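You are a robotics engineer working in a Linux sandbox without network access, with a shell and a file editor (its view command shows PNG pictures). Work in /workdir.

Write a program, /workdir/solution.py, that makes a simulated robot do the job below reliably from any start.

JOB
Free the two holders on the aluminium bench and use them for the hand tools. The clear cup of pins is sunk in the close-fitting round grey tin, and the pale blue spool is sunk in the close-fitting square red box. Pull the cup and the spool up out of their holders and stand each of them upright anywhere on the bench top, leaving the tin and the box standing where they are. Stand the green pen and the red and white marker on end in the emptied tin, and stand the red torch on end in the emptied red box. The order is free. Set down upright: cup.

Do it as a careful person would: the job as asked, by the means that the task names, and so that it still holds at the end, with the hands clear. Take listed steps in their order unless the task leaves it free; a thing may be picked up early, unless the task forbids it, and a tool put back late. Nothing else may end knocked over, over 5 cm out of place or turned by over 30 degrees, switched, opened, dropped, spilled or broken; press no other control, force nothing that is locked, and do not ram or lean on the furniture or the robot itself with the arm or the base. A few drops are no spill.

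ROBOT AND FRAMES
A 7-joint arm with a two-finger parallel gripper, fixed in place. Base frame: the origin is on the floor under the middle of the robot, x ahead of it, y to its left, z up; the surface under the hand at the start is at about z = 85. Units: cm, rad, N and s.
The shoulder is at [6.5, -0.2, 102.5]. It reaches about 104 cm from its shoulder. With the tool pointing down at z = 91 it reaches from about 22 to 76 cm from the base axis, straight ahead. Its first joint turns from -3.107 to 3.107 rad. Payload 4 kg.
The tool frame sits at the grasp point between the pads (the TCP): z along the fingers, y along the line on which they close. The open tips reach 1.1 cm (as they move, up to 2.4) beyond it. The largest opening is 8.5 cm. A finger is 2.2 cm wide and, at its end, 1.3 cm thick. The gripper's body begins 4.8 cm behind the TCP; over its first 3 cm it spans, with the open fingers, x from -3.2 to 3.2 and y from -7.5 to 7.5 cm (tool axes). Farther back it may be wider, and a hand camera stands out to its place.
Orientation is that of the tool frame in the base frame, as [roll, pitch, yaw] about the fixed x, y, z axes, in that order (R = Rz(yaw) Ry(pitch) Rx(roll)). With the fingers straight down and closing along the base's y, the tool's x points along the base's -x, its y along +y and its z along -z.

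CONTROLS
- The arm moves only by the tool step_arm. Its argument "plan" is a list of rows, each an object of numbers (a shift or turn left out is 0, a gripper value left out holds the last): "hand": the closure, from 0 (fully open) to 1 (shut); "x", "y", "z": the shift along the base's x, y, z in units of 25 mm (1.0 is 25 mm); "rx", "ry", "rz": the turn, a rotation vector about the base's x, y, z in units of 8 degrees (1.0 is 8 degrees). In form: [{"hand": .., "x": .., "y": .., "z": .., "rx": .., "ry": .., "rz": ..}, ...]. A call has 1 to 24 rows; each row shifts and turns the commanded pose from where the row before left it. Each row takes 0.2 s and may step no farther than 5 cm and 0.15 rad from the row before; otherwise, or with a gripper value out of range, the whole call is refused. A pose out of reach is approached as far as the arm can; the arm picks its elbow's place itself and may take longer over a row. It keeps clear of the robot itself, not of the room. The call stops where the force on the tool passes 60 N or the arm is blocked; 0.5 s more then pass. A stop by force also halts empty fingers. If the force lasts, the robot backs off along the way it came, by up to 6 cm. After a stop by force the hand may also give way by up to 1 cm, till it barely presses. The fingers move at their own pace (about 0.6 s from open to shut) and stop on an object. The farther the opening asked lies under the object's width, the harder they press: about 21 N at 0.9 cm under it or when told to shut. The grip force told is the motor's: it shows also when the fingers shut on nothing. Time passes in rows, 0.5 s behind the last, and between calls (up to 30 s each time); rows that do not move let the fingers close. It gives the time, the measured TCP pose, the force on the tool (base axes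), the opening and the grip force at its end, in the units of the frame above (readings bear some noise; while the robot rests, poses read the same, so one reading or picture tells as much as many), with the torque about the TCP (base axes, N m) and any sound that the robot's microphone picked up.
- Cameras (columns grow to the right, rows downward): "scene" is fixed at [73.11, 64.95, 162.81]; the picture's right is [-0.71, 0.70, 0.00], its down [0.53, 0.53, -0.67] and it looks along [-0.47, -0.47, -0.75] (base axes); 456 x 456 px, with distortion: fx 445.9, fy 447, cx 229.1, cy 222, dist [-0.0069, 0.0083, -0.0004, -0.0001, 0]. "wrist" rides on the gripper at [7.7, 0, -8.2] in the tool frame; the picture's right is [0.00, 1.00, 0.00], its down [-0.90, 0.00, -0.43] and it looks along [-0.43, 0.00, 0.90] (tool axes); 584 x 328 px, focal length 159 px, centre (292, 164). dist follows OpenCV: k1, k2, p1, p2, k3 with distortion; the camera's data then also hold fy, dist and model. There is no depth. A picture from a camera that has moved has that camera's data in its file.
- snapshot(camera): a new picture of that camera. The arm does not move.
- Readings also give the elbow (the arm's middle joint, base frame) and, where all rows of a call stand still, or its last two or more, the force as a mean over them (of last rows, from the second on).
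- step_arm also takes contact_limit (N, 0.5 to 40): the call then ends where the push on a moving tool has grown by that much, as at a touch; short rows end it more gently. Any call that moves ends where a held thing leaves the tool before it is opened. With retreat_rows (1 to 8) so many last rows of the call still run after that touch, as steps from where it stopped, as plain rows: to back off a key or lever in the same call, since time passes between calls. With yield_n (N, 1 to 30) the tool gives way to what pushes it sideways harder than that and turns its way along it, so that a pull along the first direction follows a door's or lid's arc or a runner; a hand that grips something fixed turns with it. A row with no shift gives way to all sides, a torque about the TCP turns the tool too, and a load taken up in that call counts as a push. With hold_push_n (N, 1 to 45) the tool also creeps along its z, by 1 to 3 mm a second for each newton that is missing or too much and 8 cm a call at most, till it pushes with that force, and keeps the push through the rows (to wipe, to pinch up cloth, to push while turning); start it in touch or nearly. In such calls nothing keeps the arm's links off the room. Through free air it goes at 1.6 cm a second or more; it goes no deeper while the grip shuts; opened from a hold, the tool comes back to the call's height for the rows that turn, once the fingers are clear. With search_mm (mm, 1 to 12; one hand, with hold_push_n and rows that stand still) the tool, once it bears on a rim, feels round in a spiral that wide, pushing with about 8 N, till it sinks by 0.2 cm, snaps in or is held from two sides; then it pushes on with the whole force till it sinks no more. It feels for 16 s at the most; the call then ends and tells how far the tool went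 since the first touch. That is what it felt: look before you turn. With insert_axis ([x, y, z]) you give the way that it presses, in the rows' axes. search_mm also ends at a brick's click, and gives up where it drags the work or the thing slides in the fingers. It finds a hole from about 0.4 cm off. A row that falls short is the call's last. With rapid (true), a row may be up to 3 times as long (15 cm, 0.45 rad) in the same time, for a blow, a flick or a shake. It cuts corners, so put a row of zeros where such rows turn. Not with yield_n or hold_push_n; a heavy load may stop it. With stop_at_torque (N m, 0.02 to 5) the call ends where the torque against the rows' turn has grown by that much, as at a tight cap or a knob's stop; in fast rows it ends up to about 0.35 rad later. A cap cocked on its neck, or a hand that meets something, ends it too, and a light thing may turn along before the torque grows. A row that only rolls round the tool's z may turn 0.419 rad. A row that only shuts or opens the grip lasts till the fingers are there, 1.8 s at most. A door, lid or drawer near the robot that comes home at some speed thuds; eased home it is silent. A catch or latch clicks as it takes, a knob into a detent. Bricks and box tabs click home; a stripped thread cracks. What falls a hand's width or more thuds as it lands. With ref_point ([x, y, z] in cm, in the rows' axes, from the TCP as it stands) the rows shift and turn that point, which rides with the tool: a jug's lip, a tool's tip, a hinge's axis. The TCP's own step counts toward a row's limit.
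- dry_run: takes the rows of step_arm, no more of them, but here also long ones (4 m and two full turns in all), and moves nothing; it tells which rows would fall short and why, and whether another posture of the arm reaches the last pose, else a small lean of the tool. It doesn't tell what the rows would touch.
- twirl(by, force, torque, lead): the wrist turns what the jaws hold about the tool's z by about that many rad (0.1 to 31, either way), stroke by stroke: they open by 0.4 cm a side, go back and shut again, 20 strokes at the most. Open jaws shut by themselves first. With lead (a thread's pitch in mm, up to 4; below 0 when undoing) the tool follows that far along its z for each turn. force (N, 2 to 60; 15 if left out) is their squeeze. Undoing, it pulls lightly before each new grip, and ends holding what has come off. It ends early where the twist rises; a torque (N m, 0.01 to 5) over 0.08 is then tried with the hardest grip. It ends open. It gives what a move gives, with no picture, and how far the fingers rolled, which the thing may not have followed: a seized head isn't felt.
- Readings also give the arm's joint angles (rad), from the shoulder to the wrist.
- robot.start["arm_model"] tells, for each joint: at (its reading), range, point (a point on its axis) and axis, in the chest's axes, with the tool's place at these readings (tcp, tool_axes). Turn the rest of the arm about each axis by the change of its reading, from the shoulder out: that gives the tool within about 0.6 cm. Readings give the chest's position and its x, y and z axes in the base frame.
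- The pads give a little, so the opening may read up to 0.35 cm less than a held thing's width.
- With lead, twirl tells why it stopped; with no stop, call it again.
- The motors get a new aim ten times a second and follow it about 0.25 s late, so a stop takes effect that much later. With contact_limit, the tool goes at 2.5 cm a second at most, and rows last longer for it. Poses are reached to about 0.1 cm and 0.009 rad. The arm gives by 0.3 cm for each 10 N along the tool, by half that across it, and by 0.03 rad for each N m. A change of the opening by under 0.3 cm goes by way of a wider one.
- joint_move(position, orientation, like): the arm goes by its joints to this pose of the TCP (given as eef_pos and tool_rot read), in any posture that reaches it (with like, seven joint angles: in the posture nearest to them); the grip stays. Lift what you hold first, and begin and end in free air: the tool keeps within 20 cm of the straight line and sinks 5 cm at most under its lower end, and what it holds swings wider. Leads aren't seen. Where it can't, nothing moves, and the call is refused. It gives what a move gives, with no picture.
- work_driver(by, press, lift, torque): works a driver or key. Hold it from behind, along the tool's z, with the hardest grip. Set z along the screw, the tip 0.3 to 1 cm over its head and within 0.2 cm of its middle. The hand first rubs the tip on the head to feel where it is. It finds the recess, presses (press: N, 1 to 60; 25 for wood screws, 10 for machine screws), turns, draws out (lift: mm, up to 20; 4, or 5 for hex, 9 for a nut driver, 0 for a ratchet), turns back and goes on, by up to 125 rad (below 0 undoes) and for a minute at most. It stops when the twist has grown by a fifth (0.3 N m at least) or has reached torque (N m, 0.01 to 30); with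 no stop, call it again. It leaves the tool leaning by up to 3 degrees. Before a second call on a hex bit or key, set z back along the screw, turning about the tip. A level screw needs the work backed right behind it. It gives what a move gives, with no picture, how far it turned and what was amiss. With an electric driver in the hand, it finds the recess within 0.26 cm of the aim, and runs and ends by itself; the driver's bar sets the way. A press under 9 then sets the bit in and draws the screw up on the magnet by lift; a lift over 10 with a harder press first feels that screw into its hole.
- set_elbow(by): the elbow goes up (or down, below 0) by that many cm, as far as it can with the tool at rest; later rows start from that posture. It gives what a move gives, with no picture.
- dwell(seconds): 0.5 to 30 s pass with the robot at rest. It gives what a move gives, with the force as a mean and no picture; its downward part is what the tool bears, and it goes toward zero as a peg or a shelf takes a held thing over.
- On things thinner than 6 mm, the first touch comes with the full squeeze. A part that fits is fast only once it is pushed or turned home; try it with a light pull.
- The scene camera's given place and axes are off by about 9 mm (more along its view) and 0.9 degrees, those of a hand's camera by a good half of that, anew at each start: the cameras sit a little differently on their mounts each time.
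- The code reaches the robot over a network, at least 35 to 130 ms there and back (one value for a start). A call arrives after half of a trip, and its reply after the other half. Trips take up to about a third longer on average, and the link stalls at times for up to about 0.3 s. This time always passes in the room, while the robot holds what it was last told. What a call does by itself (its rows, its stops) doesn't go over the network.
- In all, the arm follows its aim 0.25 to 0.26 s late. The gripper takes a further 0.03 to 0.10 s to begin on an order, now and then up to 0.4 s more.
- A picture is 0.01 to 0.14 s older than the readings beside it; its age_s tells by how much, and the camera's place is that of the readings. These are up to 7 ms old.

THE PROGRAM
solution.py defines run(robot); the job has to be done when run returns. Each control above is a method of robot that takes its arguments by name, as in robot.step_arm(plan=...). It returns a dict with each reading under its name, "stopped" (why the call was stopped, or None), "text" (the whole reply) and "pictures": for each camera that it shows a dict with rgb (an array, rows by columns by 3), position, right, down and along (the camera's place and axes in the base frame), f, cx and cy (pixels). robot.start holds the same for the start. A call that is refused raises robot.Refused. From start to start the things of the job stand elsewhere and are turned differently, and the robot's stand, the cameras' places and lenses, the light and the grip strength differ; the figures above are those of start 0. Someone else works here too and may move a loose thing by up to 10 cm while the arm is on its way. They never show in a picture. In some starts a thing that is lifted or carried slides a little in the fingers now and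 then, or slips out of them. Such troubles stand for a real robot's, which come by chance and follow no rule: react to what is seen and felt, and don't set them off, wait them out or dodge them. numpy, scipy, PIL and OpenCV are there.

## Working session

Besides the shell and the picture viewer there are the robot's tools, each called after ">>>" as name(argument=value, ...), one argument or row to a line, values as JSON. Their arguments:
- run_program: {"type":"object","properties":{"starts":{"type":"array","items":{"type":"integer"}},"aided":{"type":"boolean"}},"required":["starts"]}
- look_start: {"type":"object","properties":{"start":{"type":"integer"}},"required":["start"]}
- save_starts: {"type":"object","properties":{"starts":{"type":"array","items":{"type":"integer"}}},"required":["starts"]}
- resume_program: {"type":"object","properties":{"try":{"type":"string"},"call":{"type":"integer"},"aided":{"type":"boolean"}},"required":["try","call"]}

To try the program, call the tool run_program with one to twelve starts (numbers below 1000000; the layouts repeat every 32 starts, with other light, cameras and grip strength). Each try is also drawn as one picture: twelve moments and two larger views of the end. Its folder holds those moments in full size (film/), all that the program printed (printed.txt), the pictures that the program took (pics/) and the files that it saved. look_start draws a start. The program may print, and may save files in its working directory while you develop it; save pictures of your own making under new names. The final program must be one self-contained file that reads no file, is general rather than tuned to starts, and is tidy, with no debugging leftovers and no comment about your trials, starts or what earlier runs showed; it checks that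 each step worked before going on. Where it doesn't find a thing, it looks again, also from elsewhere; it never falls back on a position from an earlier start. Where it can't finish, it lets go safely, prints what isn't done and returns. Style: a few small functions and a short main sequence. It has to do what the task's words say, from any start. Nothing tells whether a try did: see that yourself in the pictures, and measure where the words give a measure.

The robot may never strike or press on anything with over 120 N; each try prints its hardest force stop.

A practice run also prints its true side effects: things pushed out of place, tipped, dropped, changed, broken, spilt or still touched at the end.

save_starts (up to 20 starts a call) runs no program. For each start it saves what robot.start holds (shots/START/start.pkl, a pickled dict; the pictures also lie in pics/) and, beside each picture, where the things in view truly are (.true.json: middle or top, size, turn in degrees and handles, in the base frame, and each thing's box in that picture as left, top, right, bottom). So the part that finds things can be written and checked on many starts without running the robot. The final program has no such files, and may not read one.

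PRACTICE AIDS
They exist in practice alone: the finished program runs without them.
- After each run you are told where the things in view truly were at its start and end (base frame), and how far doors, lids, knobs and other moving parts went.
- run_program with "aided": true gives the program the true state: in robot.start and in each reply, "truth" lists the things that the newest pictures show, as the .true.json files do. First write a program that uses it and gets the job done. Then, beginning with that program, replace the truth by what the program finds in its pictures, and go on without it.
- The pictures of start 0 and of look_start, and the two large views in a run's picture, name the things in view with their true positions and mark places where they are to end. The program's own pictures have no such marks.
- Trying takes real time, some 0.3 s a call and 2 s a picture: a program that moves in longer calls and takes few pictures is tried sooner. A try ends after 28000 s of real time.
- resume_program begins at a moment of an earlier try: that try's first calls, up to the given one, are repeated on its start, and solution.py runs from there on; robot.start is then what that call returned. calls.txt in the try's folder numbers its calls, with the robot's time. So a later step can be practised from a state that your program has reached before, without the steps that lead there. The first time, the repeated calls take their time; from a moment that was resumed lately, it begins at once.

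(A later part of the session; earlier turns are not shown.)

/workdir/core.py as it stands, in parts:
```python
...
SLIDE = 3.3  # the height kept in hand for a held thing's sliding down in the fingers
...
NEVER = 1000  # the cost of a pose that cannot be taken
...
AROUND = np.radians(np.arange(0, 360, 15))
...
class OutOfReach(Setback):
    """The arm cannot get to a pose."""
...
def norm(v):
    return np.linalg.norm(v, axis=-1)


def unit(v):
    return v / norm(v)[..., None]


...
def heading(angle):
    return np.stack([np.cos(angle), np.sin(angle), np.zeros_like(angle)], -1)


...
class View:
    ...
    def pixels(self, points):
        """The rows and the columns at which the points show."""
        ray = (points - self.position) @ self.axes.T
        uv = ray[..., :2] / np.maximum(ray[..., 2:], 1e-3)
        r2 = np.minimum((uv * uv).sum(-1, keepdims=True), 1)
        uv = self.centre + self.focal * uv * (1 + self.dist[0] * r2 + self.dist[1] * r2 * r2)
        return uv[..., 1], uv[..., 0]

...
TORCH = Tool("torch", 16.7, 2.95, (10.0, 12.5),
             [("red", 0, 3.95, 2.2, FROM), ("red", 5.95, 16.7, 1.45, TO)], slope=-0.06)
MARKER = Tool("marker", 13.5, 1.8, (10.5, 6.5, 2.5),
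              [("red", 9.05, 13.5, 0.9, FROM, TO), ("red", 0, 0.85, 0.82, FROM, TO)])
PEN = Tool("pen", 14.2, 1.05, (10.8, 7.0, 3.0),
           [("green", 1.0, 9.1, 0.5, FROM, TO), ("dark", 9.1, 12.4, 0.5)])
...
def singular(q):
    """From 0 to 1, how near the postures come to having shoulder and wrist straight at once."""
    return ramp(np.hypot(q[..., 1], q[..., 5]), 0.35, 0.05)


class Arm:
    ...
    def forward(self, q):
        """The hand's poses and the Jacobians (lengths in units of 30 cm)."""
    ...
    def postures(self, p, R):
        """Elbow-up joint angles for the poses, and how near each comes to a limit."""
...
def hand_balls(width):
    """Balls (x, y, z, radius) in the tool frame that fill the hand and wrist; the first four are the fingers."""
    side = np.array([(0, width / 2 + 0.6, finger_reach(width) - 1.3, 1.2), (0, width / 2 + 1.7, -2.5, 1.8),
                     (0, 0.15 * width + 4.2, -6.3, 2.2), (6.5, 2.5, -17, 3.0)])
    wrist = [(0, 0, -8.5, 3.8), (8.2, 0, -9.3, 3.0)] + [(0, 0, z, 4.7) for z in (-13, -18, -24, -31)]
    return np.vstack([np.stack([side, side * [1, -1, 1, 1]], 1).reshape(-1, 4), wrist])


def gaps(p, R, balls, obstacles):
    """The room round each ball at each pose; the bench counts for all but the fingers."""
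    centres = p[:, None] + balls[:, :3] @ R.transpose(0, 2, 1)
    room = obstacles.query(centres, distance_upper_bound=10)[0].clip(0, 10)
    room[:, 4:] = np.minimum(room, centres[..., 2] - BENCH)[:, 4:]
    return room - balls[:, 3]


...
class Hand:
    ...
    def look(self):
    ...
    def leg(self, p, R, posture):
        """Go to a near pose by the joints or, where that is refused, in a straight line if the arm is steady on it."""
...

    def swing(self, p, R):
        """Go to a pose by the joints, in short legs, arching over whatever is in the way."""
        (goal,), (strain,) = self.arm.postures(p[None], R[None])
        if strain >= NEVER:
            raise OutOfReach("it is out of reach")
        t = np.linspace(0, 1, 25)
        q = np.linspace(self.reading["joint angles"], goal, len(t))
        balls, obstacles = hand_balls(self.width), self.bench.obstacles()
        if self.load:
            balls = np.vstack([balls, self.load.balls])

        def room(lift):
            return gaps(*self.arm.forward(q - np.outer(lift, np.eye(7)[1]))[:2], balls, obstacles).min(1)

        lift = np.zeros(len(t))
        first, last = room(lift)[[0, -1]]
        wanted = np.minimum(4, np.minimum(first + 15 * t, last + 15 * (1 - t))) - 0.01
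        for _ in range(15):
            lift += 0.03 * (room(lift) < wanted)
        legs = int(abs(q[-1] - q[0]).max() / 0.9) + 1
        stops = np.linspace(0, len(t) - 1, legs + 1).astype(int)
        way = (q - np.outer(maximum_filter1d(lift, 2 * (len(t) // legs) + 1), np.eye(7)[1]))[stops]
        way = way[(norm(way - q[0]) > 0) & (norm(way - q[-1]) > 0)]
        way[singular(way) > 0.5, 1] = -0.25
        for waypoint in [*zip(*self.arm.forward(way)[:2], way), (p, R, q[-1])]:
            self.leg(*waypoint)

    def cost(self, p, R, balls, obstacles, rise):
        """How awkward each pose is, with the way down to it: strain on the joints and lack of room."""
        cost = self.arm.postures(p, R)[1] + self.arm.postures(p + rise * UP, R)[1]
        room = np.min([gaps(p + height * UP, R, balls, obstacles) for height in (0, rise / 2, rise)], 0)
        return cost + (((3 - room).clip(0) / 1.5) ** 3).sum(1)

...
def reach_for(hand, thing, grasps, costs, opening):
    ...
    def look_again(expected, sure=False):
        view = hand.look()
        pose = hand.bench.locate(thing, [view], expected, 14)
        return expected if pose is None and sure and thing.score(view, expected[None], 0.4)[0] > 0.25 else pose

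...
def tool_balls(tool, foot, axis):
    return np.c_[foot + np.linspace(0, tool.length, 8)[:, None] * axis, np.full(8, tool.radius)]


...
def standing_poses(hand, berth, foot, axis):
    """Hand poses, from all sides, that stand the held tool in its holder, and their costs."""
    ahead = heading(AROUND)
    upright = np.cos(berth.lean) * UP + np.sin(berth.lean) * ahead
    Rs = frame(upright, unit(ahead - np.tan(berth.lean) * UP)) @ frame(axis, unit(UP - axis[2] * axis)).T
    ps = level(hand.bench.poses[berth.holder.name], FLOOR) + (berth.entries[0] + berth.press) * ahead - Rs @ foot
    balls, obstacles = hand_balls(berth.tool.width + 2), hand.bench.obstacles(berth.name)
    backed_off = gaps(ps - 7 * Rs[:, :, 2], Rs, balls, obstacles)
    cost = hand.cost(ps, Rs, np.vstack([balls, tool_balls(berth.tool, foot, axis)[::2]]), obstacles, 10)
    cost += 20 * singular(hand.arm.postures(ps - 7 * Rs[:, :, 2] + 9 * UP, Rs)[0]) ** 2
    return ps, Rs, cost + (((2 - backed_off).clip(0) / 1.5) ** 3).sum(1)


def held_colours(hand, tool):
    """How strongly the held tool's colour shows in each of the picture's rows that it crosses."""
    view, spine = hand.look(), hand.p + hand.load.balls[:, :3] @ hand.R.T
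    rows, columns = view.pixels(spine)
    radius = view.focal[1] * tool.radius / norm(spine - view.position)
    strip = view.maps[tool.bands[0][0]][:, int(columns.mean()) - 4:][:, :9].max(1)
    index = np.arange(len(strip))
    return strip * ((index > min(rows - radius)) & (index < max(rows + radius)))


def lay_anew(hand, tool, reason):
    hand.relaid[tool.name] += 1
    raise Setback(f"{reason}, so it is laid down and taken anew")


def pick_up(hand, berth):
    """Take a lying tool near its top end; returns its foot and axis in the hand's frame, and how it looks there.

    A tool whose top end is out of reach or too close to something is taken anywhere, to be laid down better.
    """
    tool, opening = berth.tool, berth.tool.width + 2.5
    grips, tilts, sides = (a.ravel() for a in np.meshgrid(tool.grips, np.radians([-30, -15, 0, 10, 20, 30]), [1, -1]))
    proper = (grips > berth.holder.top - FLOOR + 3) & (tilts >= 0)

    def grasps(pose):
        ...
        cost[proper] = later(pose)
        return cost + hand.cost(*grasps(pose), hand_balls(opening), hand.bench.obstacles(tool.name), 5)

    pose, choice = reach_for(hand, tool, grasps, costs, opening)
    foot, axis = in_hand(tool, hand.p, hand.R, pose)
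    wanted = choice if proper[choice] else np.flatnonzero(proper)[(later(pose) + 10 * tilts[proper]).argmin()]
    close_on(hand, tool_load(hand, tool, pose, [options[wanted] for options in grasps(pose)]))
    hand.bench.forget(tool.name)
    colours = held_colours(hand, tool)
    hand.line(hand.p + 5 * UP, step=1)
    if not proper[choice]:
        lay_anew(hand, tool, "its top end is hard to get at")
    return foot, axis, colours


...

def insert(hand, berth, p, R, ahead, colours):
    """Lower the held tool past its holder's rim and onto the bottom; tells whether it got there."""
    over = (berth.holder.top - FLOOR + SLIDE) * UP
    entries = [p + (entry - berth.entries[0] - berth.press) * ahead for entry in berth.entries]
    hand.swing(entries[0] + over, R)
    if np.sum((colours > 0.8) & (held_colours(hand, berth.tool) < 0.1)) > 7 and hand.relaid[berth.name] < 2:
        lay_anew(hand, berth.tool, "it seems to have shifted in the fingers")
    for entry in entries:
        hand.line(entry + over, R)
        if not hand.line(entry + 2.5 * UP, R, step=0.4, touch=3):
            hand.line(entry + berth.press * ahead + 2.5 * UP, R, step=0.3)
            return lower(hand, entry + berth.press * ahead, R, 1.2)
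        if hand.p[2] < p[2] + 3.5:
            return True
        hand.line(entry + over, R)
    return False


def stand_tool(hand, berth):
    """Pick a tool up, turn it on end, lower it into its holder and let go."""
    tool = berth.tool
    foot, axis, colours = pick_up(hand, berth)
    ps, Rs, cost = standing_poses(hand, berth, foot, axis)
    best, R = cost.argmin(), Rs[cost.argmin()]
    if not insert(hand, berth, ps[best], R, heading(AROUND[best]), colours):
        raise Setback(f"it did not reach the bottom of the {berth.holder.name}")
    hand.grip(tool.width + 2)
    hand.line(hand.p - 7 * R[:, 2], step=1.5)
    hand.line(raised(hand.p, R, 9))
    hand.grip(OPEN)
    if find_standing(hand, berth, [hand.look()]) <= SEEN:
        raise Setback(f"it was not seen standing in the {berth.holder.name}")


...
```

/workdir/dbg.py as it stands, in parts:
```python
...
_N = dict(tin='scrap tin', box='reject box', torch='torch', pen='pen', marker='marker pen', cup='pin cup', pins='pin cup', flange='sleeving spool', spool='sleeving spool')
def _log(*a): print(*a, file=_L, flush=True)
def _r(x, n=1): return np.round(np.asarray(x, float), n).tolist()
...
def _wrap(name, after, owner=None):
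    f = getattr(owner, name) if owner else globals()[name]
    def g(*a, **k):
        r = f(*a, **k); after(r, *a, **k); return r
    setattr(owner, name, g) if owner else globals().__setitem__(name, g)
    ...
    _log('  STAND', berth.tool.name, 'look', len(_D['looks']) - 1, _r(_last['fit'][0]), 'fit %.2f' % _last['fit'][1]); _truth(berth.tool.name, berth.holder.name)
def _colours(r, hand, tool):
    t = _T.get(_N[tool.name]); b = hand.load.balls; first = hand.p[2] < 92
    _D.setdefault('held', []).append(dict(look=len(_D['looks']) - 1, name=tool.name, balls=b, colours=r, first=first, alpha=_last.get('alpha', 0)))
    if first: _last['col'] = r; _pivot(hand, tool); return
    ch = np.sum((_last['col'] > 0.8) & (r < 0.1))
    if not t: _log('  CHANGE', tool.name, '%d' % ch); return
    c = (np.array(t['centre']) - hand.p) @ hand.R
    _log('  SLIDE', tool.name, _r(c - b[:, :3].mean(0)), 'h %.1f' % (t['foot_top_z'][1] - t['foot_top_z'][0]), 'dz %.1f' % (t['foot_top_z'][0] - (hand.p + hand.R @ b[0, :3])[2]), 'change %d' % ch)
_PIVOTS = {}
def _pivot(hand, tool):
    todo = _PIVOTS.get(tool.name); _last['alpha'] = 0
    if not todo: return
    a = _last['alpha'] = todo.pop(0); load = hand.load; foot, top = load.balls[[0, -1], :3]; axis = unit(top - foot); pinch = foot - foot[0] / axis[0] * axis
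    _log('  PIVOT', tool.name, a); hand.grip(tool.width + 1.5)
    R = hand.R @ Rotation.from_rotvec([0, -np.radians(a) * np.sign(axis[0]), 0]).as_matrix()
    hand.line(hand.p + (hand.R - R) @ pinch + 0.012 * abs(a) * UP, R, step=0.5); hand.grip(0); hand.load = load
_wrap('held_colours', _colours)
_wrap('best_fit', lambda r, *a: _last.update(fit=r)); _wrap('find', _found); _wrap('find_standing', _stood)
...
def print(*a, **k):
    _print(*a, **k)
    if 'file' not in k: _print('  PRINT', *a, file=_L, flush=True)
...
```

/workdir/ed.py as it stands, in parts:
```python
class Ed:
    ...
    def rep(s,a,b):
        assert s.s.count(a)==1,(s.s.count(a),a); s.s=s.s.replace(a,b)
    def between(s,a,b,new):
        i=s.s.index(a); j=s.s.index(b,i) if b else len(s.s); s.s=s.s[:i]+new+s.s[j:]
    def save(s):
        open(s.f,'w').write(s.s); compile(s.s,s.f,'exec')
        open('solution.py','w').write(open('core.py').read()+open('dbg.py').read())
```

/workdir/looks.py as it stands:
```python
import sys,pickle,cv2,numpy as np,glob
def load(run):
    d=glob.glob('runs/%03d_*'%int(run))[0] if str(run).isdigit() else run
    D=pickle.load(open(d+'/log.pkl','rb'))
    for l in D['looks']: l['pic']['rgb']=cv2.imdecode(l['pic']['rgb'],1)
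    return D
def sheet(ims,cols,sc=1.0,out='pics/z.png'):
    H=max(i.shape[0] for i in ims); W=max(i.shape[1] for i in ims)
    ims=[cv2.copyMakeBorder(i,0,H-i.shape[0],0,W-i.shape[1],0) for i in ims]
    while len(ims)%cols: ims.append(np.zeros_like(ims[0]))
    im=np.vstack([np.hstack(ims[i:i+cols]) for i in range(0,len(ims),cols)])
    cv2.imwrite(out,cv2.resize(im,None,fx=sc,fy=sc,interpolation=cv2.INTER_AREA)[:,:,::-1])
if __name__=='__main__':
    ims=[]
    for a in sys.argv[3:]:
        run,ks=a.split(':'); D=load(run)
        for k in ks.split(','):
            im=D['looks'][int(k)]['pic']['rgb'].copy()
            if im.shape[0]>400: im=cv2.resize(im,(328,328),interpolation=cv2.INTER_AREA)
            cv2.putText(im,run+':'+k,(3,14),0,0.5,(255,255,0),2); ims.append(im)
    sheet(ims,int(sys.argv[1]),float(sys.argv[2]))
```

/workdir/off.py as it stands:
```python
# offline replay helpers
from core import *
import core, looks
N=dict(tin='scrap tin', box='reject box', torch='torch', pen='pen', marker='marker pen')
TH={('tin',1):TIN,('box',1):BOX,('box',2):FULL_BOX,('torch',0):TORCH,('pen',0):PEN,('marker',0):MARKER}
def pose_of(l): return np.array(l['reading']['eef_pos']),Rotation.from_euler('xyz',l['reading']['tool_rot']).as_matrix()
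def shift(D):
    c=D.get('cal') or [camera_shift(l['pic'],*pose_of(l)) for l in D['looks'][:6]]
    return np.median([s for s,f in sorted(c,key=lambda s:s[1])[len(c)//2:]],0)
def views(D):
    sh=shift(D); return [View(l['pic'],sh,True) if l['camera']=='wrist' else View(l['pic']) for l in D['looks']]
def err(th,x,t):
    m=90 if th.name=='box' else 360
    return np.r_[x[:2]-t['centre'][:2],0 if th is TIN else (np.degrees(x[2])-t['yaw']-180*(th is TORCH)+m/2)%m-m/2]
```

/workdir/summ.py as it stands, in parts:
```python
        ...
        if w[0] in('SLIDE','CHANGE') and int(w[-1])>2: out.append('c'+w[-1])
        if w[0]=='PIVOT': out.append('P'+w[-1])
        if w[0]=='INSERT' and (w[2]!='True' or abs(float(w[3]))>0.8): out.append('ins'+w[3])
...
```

View /workdir/pics/z.png

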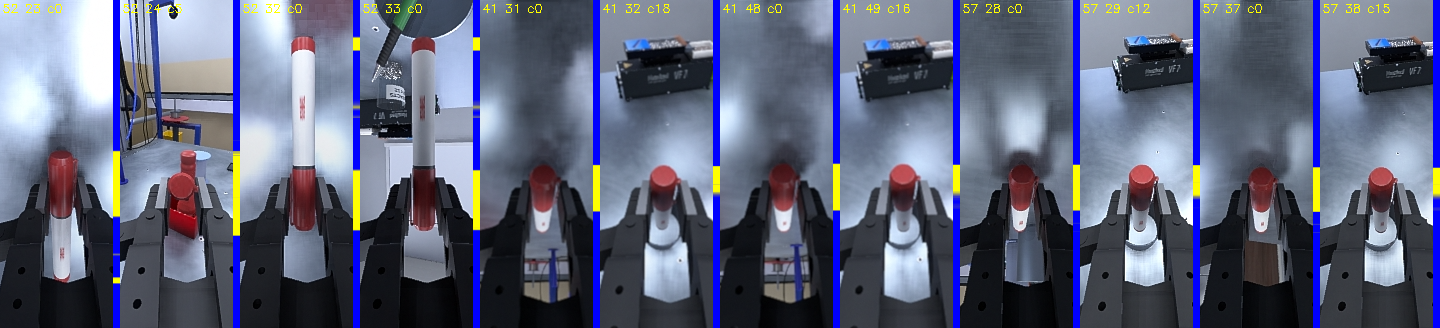

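```bash
cd /workdir && cat > pairev3.py <<'E'
from pairev import *
TRUE={('023_start52',24)}
def m(tool,s,dark,mg=1):
    half=4
    a,b=(x['map'][:,40-half:41+half].max(1) for x in s); rows=s[0]['rows']; idx=np.arange(len(a))
    va,vb=(x['rgb'][:,40-half:41+half].max(-1).mean(1) for x in s)
    marg=159*tool.radius/s[0]['dist']
    inside=(idx>(rows-marg).min())&(idx<(rows+marg).max()); core=(idx>rows.min())&(idx<rows.max())
    return int(np.sum(inside&(a>0.8)&(b<0.1)&(va>dark))), int(np.sum(core&(a<0.1)&(b>0.8)&(va>dark)&(vb>dark)))
for n in T:
    R=[r for r in P if r['name']==n]
    for dark in 0,50,70,90:
        v=[m(T[n],S[r['run'],r['k']],dark) for r in R]
        tr=lambda r: r['alpha'] or (r['run'],r['k']) in TRUE
        print(n,dark,'true',['%d:%d+%d'%(r['alpha'],*x) for r,x in zip(R,v) if tr(r) and r['alpha']!=4],'\n    false',[('%s.%d'%(r['run'][1:].replace('_start','.'),r['k']),x) for x,r in sorted([(x,r) for r,x in zip(R,v) if not tr(r)],key=lambda t:-sum(t[0]))[:8]])
E
python pairev3.py
```

```text
torch 0 true ['25:47+0', '12:14+0', '25:40+40', '12:0+0', '25:8+0', '12:1+0', '25:39+0', '12:16+0'] 
    false [('21.43.14', (0, 30)), ('21.41.21', (0, 4)), ('21.48.14', (3, 0)), ('21.51.41', (3, 0)), ('23.58.19', (3, 0)), ('21.51.32', (2, 0)), ('23.55.16', (2, 0)), ('17.17.31', (1, 0))]
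torch 50 true ['25:47+0', '12:12+0', '25:40+40', '12:0+0', '25:7+0', '12:0+0', '25:39+0', '12:16+0'] 
    false [('21.43.14', (0, 30)), ('21.41.21', (0, 4)), ('21.51.41', (3, 0)), ('23.58.19', (3, 0)), ('21.48.14', (2, 0)), ('21.51.32', (2, 0)), ('17.17.31', (1, 0)), ('21.51.71', (1, 0))]
torch 70 true ['25:44+0', '12:4+0', '25:39+40', '12:0+0', '25:7+0', '12:0+0', '25:39+0', '12:14+0'] 
    false [('21.43.14', (0, 27)), ('21.51.41', (3, 0)), ('21.51.32', (2, 0)), ('17.17.31', (1, 0)), ('23.58.19', (1, 0)), ('17.17.14', (0, 0)), ('17.17.55', (0, 0)), ('18.10.32', (0, 0))]
torch 90 true ['25:39+0', '12:0+0', '25:26+40', '12:0+0', '25:7+0', '12:0+0', '25:34+0', '12:8+0'] 
    false [('21.43.14', (0, 19)), ('21.51.41', (3, 0)), ('23.58.19', (1, 0)), ('17.17.14', (0, 0)), ('17.17.31', (0, 0)), ('17.17.55', (0, 0)), ('18.10.32', (0, 0)), ('18.26.34', (0, 0))]
pen 0 true ['15:16+2', '15:28+4', '15:24+0'] 
    false [('21.45.27', (6, 6)), ('23.53.57', (0, 8)), ('23.56.37', (6, 0)), ('21.47.19', (3, 0)), ('21.48.28', (3, 0)), ('23.41.19', (3, 0)), ('21.41.26', (1, 0)), ('23.52.19', (1, 0))]
pen 50 true ['15:16+0', '15:28+1', '15:24+0'] 
    false [('21.45.27', (6, 6)), ('23.53.57', (0, 8)), ('23.56.37', (6, 0)), ('21.47.19', (3, 0)), ('21.48.28', (3, 0)), ('23.41.19', (3, 0)), ('21.41.26', (1, 0)), ('23.52.19', (1, 0))]
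pen 70 true ['15:16+0', '15:28+1', '15:23+0'] 
    false [('21.45.27', (5, 6)), ('23.53.57', (0, 8)), ('21.47.19', (3, 0)), ('21.48.28', (3, 0)), ('23.41.19', (3, 0)), ('23.56.37', (2, 0)), ('21.41.26', (1, 0)), ('23.52.19', (1, 0))]
pen 90 true ['15:16+0', '15:26+1', '15:21+0'] 
    false [('21.45.27', (3, 3)), ('21.47.19', (3, 0)), ('23.41.19', (3, 0)), ('21.41.26', (1, 0)), ('23.52.19', (1, 0)), ('17.17.40', (0, 0)), ('18.11.46', (0, 0)), ('21.40.19', (0, 0))]
marker 0 true ['12:12+9', '12:8+1', '12:5+0', '25:0+24', '12:13+0', '0:5+17'] 
    false [('23.58.53', (17, 0)), ('23.41.32', (15, 0)), ('21.41.57', (14, 0)), ('23.58.44', (14, 0)), ('21.41.66', (12, 0)), ('23.57.29', (11, 0)), ('23.57.38', (11, 0)), ('21.41.48', (10, 0))]
marker 50 true ['12:12+9', '12:8+0', '12:5+0', '25:0+24', '12:13+0', '0:5+17'] 
    false [('23.58.53', (17, 0)), ('23.41.32', (15, 0)), ('21.41.57', (14, 0)), ('23.58.44', (14, 0)), ('21.41.66', (12, 0)), ('23.57.29', (11, 0)), ('23.57.38', (11, 0)), ('21.41.48', (10, 0))]
marker 70 true ['12:12+8', '12:8+0', '12:5+0', '25:0+24', '12:13+0', '0:4+13'] 
    false [('23.58.53', (17, 0)), ('23.41.32', (14, 0)), ('23.58.44', (14, 0)), ('21.41.57', (12, 0)), ('23.57.29', (11, 0)), ('23.57.38', (11, 0)), ('21.41.66', (10, 0)), ('21.41.75', (10, 0))]
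marker 90 true ['12:12+0', '12:4+0', '12:5+0', '25:0+21', '12:13+0', '0:4+10'] 
    false [('23.58.53', (17, 0)), ('23.41.32', (14, 0)), ('23.58.44', (14, 0)), ('21.41.57', (12, 0)), ('23.57.29', (11, 0)), ('23.57.38', (11, 0)), ('21.41.66', (10, 0)), ('21.41.75', (10, 0))]
```

```bash
cd /workdir && cat > pairev4.py <<'E'
from pairev import *
import looks
ims=[]
for key in [('023_start58',53),('023_start41',32),('021_start43',14),('021_start45',27),('023_start53',57),('023_start56',37)]:
    s=S[key]
    for x in s: ims.append(cv2.resize(x['rgb'][:300],None,fx=1.6,fy=1.6))
    if key[1] in (53,32):
        for x in s:
            c=x['rgb'][190:216:2,36:45].astype(float)+8; print(key,(1-c[...,1:].max(-1)/c[...,0]).max(1).round(2), c[:,4,0].astype(int))
looks.sheet(ims,12)
E
python pairev4.py
```

```text
('023_start58', 53) [0.43 0.45 0.47 0.43 0.42 0.42 0.42 0.44 0.45 0.46 0.47 0.47 0.43] [113 105 110  99 101 104 112 121 130 142 152 160 161]
('023_start58', 53) [ 0.56  0.55  0.51  0.33  0.17  0.1  -0.01 -0.04 -0.04 -0.07 -0.2  -0.27
 -0.26] [168  92  91  81  77  73  65  64  68  67  99 109 113]
('023_start41', 32) [ 0.52  0.49  0.48  0.47  0.49  0.49  0.51  0.51  0.51  0.5   0.44  0.08
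 -0.08] [ 99  97  99 109 118 127 138 148 157 163 150 201 219]
('023_start41', 32) [ 0.51  0.37  0.26  0.19  0.14  0.12  0.1   0.09  0.11  0.12  0.   -0.17
 -0.19] [ 83  68  58  54  54  55  55  61  67  71  71  99 105]
```

View /workdir/pics/z.png

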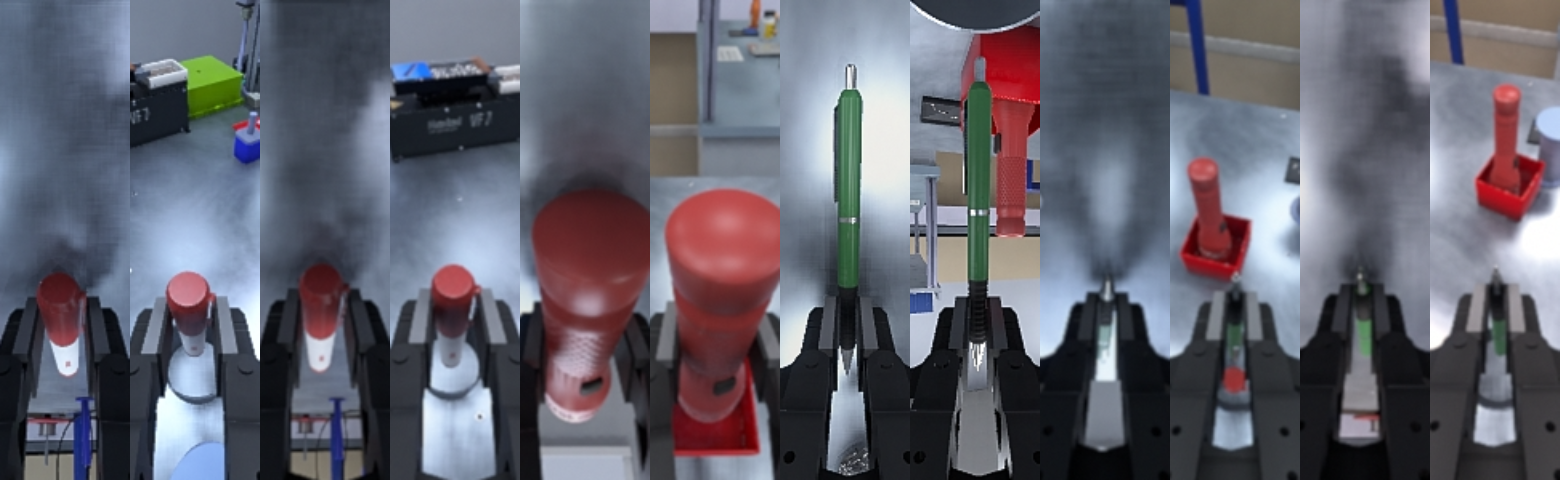

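```bash
cd /workdir && cat > pairev3.py <<'E'
from pairev import *
TRUE={('023_start52',24),('021_start45',27)}
def m(tool,r,s,lim):
    half=4
    a,b=(x['map'][:,40-half:41+half].max(1) for x in s); rows=s[0]['rows']; idx=np.arange(len(a))
    marg=159*tool.radius/s[0]['dist']
    B=r['balls'][:,:3]; ray=unit(B-[7.7,0,-8.2]); sine=norm(np.cross(ray,unit(B[-1]-B[0])))
    inside=(idx>(rows-marg).min())&(idx<(rows+marg).max()); core=(idx>rows.min())&(idx<rows.max())
    o=np.argsort(rows); good=np.interp(idx,rows[o],sine[o],1,1)>lim
    return int(np.sum(inside&good&(a>0.8)&(b<0.1))), int(np.sum(core&good&(a<0.1)&(b>0.8)))
for n in T:
    R=[r for r in P if r['name']==n]
    for lim in 0,0.4,0.5,0.6,0.7:
        v=[m(T[n],r,S[r['run'],r['k']],lim) for r in R]
        tr=lambda r: r['alpha'] or (r['run'],r['k']) in TRUE
        print(n,lim,'true',['%d:%d+%d'%(r['alpha'],*x) for r,x in zip(R,v) if tr(r) and r['alpha']!=4],'false',['%d+%d'%x for x,r in sorted([(x,r) for r,x in zip(R,v) if not tr(r)],key=lambda t:-sum(t[0]))[:6]])
E
python pairev3.py
```

```text
torch 0 true ['25:47+0', '12:14+0', '25:40+40', '12:0+0', '25:8+0', '12:1+0', '25:39+0', '12:16+0'] false ['0+30', '0+4', '3+0', '3+0', '3+0', '2+0']
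torch 0.4 true ['25:47+0', '12:14+0', '25:40+16', '12:0+0', '25:8+0', '12:1+0', '25:39+0', '12:15+0'] false ['0+15', '3+0', '3+0', '2+0', '2+0', '2+0']
torch 0.5 true ['25:47+0', '12:14+0', '25:40+8', '12:0+0', '25:8+0', '12:0+0', '25:39+0', '12:14+0'] false ['0+8', '3+0', '3+0', '2+0', '2+0', '1+0']
torch 0.6 true ['25:47+0', '12:14+0', '25:40+0', '12:0+0', '25:8+0', '12:0+0', '25:39+0', '12:14+0'] false ['3+0', '3+0', '2+0', '2+0', '1+0', '1+0']
torch 0.7 true ['25:27+0', '12:14+0', '25:31+0', '12:0+0', '25:8+0', '12:0+0', '25:25+0', '12:14+0'] false ['3+0', '3+0', '2+0', '2+0', '1+0', '1+0']
pen 0 true ['15:16+2', '15:28+4', '15:24+0', '0:6+6'] false ['0+8', '6+0', '3+0', '3+0', '3+0', '1+0']
pen 0.4 true ['15:16+2', '15:28+4', '15:24+0', '0:6+6'] false ['6+0', '3+0', '0+0', '0+0', '0+0', '0+0']
pen 0.5 true ['15:2+2', '15:28+4', '15:24+0', '0:6+6'] false ['2+0', '0+0', '0+0', '0+0', '0+0', '0+0']
pen 0.6 true ['15:0+2', '15:2+4', '15:24+0', '0:6+6'] false ['0+0', '0+0', '0+0', '0+0', '0+0', '0+0']
pen 0.7 true ['15:0+0', '15:0+3', '15:24+0', '0:6+6'] false ['0+0', '0+0', '0+0', '0+0', '0+0', '0+0']
marker 0 true ['12:12+9', '12:8+1', '12:5+0', '25:0+24', '12:13+0', '0:5+17'] false ['17+0', '15+0', '14+0', '14+0', '12+0', '11+0']
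marker 0.4 true ['12:12+9', '12:8+1', '12:5+0', '25:0+24', '12:13+0', '0:5+17'] false ['3+0', '3+0', '0+3', '2+0', '2+0', '2+0']
marker 0.5 true ['12:12+9', '12:8+1', '12:0+0', '25:0+24', '12:4+0', '0:5+17'] false ['3+0', '2+0', '2+0', '2+0', '2+0', '2+0']
marker 0.6 true ['12:12+9', '12:8+0', '12:0+0', '25:0+24', '12:0+0', '0:5+17'] false ['3+0', '2+0', '2+0', '2+0', '2+0', '2+0']
marker 0.7 true ['12:12+9', '12:7+0', '12:0+0', '25:0+24', '12:0+0', '0:5+0'] false ['3+0', '2+0', '2+0', '2+0', '2+0', '2+0']
```

```bash
cd /workdir && cp core.py core_v5.py && cat ed.py && python - <<'E'
from ed import Ed
e=Ed()
e.between('    def swing(self, p, R):','    def cost(self, p, R, balls','''    def arch(self, q):
        """How far to tip the shoulder back at each posture of a way, to pass over what stands on the bench."""
        balls, hanging, obstacles = hand_balls(self.width), np.zeros((8, 4)), self.bench.obstacles()
        if self.load:
            balls = np.vstack([balls, self.load.balls])
            hanging[:, 2], hanging[:, 3] = np.linspace(0, -norm(self.load.balls[:, :3]).max(), 8), balls[-1, 3]

        def room(lift):
            """The least room round the hand with its load, and round a load that has swivelled to hang down."""
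            p, R, _ = self.arm.forward(q - np.outer(lift, np.eye(7)[1]))
            return np.c_[gaps(p, R, balls, obstacles).min(1), gaps(p, np.eye(3)[None], hanging, obstacles).min(1)]

        lift, t = np.zeros(len(q)), np.linspace(0, 1, len(q))[:, None]
        first, last = room(lift)[[0, -1]]
        wanted = np.minimum(4, np.minimum(first + 15 * t, last + 15 * (1 - t))) - 0.01
        for _ in range(28):
            lift += 0.03 * (room(lift) < wanted).any(1)
        return lift

    def swing(self, p, R):
        """Go to a pose by the joints, in short legs, arching over whatever is in the way."""
        (goal,), (strain,) = self.arm.postures(p[None], R[None])
        if strain >= NEVER:
            raise OutOfReach("it is out of reach")
        q = np.linspace(self.reading["joint angles"], goal, 25)
        legs = int(abs(q[-1] - q[0]).max() / 0.9) + 1
        lift = maximum_filter1d(self.arch(q), 2 * (len(q) // legs) + 1)
        way = (q - np.outer(lift, np.eye(7)[1]))[np.linspace(0, len(q) - 1, legs + 1).astype(int)]
        way = way[(norm(way - q[0]) > 0) & (norm(way - q[-1]) > 0)]
        way[singular(way) > 0.5, 1] = -0.25
        for waypoint in [*zip(*self.arm.forward(way)[:2], way), (p, R, q[-1])]:
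            self.leg(*waypoint)

''')
e.between('    backed_off = gaps(ps - 7','def lay_anew','''    cost = hand.cost(ps, Rs, np.vstack([balls, tool_balls(berth.tool, foot, axis)[::2]]), obstacles, 10)
    return ps, Rs, cost + 0.5 * hand.cost(ps - 7 * Rs[:, :, 2], Rs, balls, obstacles, 9)


def changed_rows(hand, tool, before):
    """In how many of the picture's rows the held tool has lost or gained its colour since the view before.

    Rows that show its side at a grazing angle are left out, as they glare.
    """
    view, spine = hand.look(), hand.p + hand.load.balls[:, :3] @ hand.R.T
    (rows, columns), rays = view.pixels(spine), spine - view.position
    old, new = (v.maps[tool.bands[0][0]][:, int(columns.mean()) - 4:][:, :9].max(1) for v in (before, view))
    index, radius, order = np.arange(len(old)), view.focal[1] * tool.radius / norm(rays), rows.argsort()
    sine = np.interp(index, rows[order], norm(np.cross(unit(rays), unit(spine[1] - spine[0])))[order], np.nan, np.nan)
    lost = (old > 0.8) & (new < 0.1) & ~(sine < 0.4) & (index > min(rows - radius)) & (index < max(rows + radius))
    return np.sum(lost | (old < 0.1) & (new > 0.8) & (sine >= 0.4))


''')
e.rep("and how it looks there.","and a view of it there.")
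e.rep("    colours = held_colours(hand, tool)\n","    view = hand.look()\n")
e.rep("    return foot, axis, colours\n","    return foot, axis, view\n")
e.rep("def insert(hand, berth, p, R, ahead, colours):","def insert(hand, berth, p, R, ahead, before):")
e.rep("    if np.sum((colours > 0.8) & (held_colours(hand, berth.tool) < 0.1)) > 7 and hand.relaid[berth.name] < 2:","    if changed_rows(hand, berth.tool, before) > 7 and hand.relaid[berth.name] < 2:")
e.rep("    foot, axis, colours = pick_up(hand, berth)","    foot, axis, view = pick_up(hand, berth)")
e.rep("heading(AROUND[best]), colours):","heading(AROUND[best]), view):")
e.save()
d=Ed('dbg.py')
d.between("def _colours(r, hand, tool):","_PIVOTS = {}",'''def _looked(r, hand):
    if hand.load and hand.p[2] < 92 and hand.load.name in ('torch', 'pen', 'marker'):
        tool = dict(torch=TORCH, pen=PEN, marker=MARKER)[hand.load.name]
        _D.setdefault('held', []).append(dict(look=len(_D['looks']) - 1, name=tool.name, balls=hand.load.balls, colours=[], first=True)); _pivot(hand, tool)
def _colours(ch, hand, tool, before):
    t = _T.get(_N[tool.name]); b = hand.load.balls
    _D.setdefault('held', []).append(dict(look=len(_D['looks']) - 1, name=tool.name, balls=b, colours=[], first=False, alpha=_last.get('alpha', 0)))
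    if not t: _log('  CHANGE', tool.name, '%d' % ch); return
    c = (np.array(t['centre']) - hand.p) @ hand.R
    _log('  SLIDE', tool.name, _r(c - b[:, :3].mean(0)), 'h %.1f' % (t['foot_top_z'][1] - t['foot_top_z'][0]), 'dz %.1f' % (t['foot_top_z'][0] - (hand.p + hand.R @ b[0, :3])[2]), 'change %d' % ch)
''')
d.rep("_wrap('held_colours', _colours)","_wrap('changed_rows', _colours); _wrap('look', _looked, Hand); _wrap('arch', lambda r, hand, q: r.max() > 0.4 and _log('  ARCH %.2f' % r.max(), _r(r, 1)), Hand)")
d.save()
E
sed -i "s/        if w\[0\]=='PIVOT'/        if w[0]=='ARCH' and float(w[1])>0.5: out.append('A'+w[1])\n        if w[0]=='PIVOT'/" summ.py; awk 'length>120' core.py; python -c "import solution" && rm -f log.txt; grep -n "held_colours\|colours" core.py
```

```text
class Ed:
    def __init__(s,f='core.py'): s.f=f; s.s=open(f).read()
    def rep(s,a,b):
        assert s.s.count(a)==1,(s.s.count(a),a); s.s=s.s.replace(a,b)
    def between(s,a,b,new):
        i=s.s.index(a); j=s.s.index(b,i) if b else len(s.s); s.s=s.s[:i]+new+s.s[j:]
    def save(s):
        open(s.f,'w').write(s.s); compile(s.s,s.f,'exec')
        open('solution.py','w').write(open('core.py').read()+open('dbg.py').read())
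```

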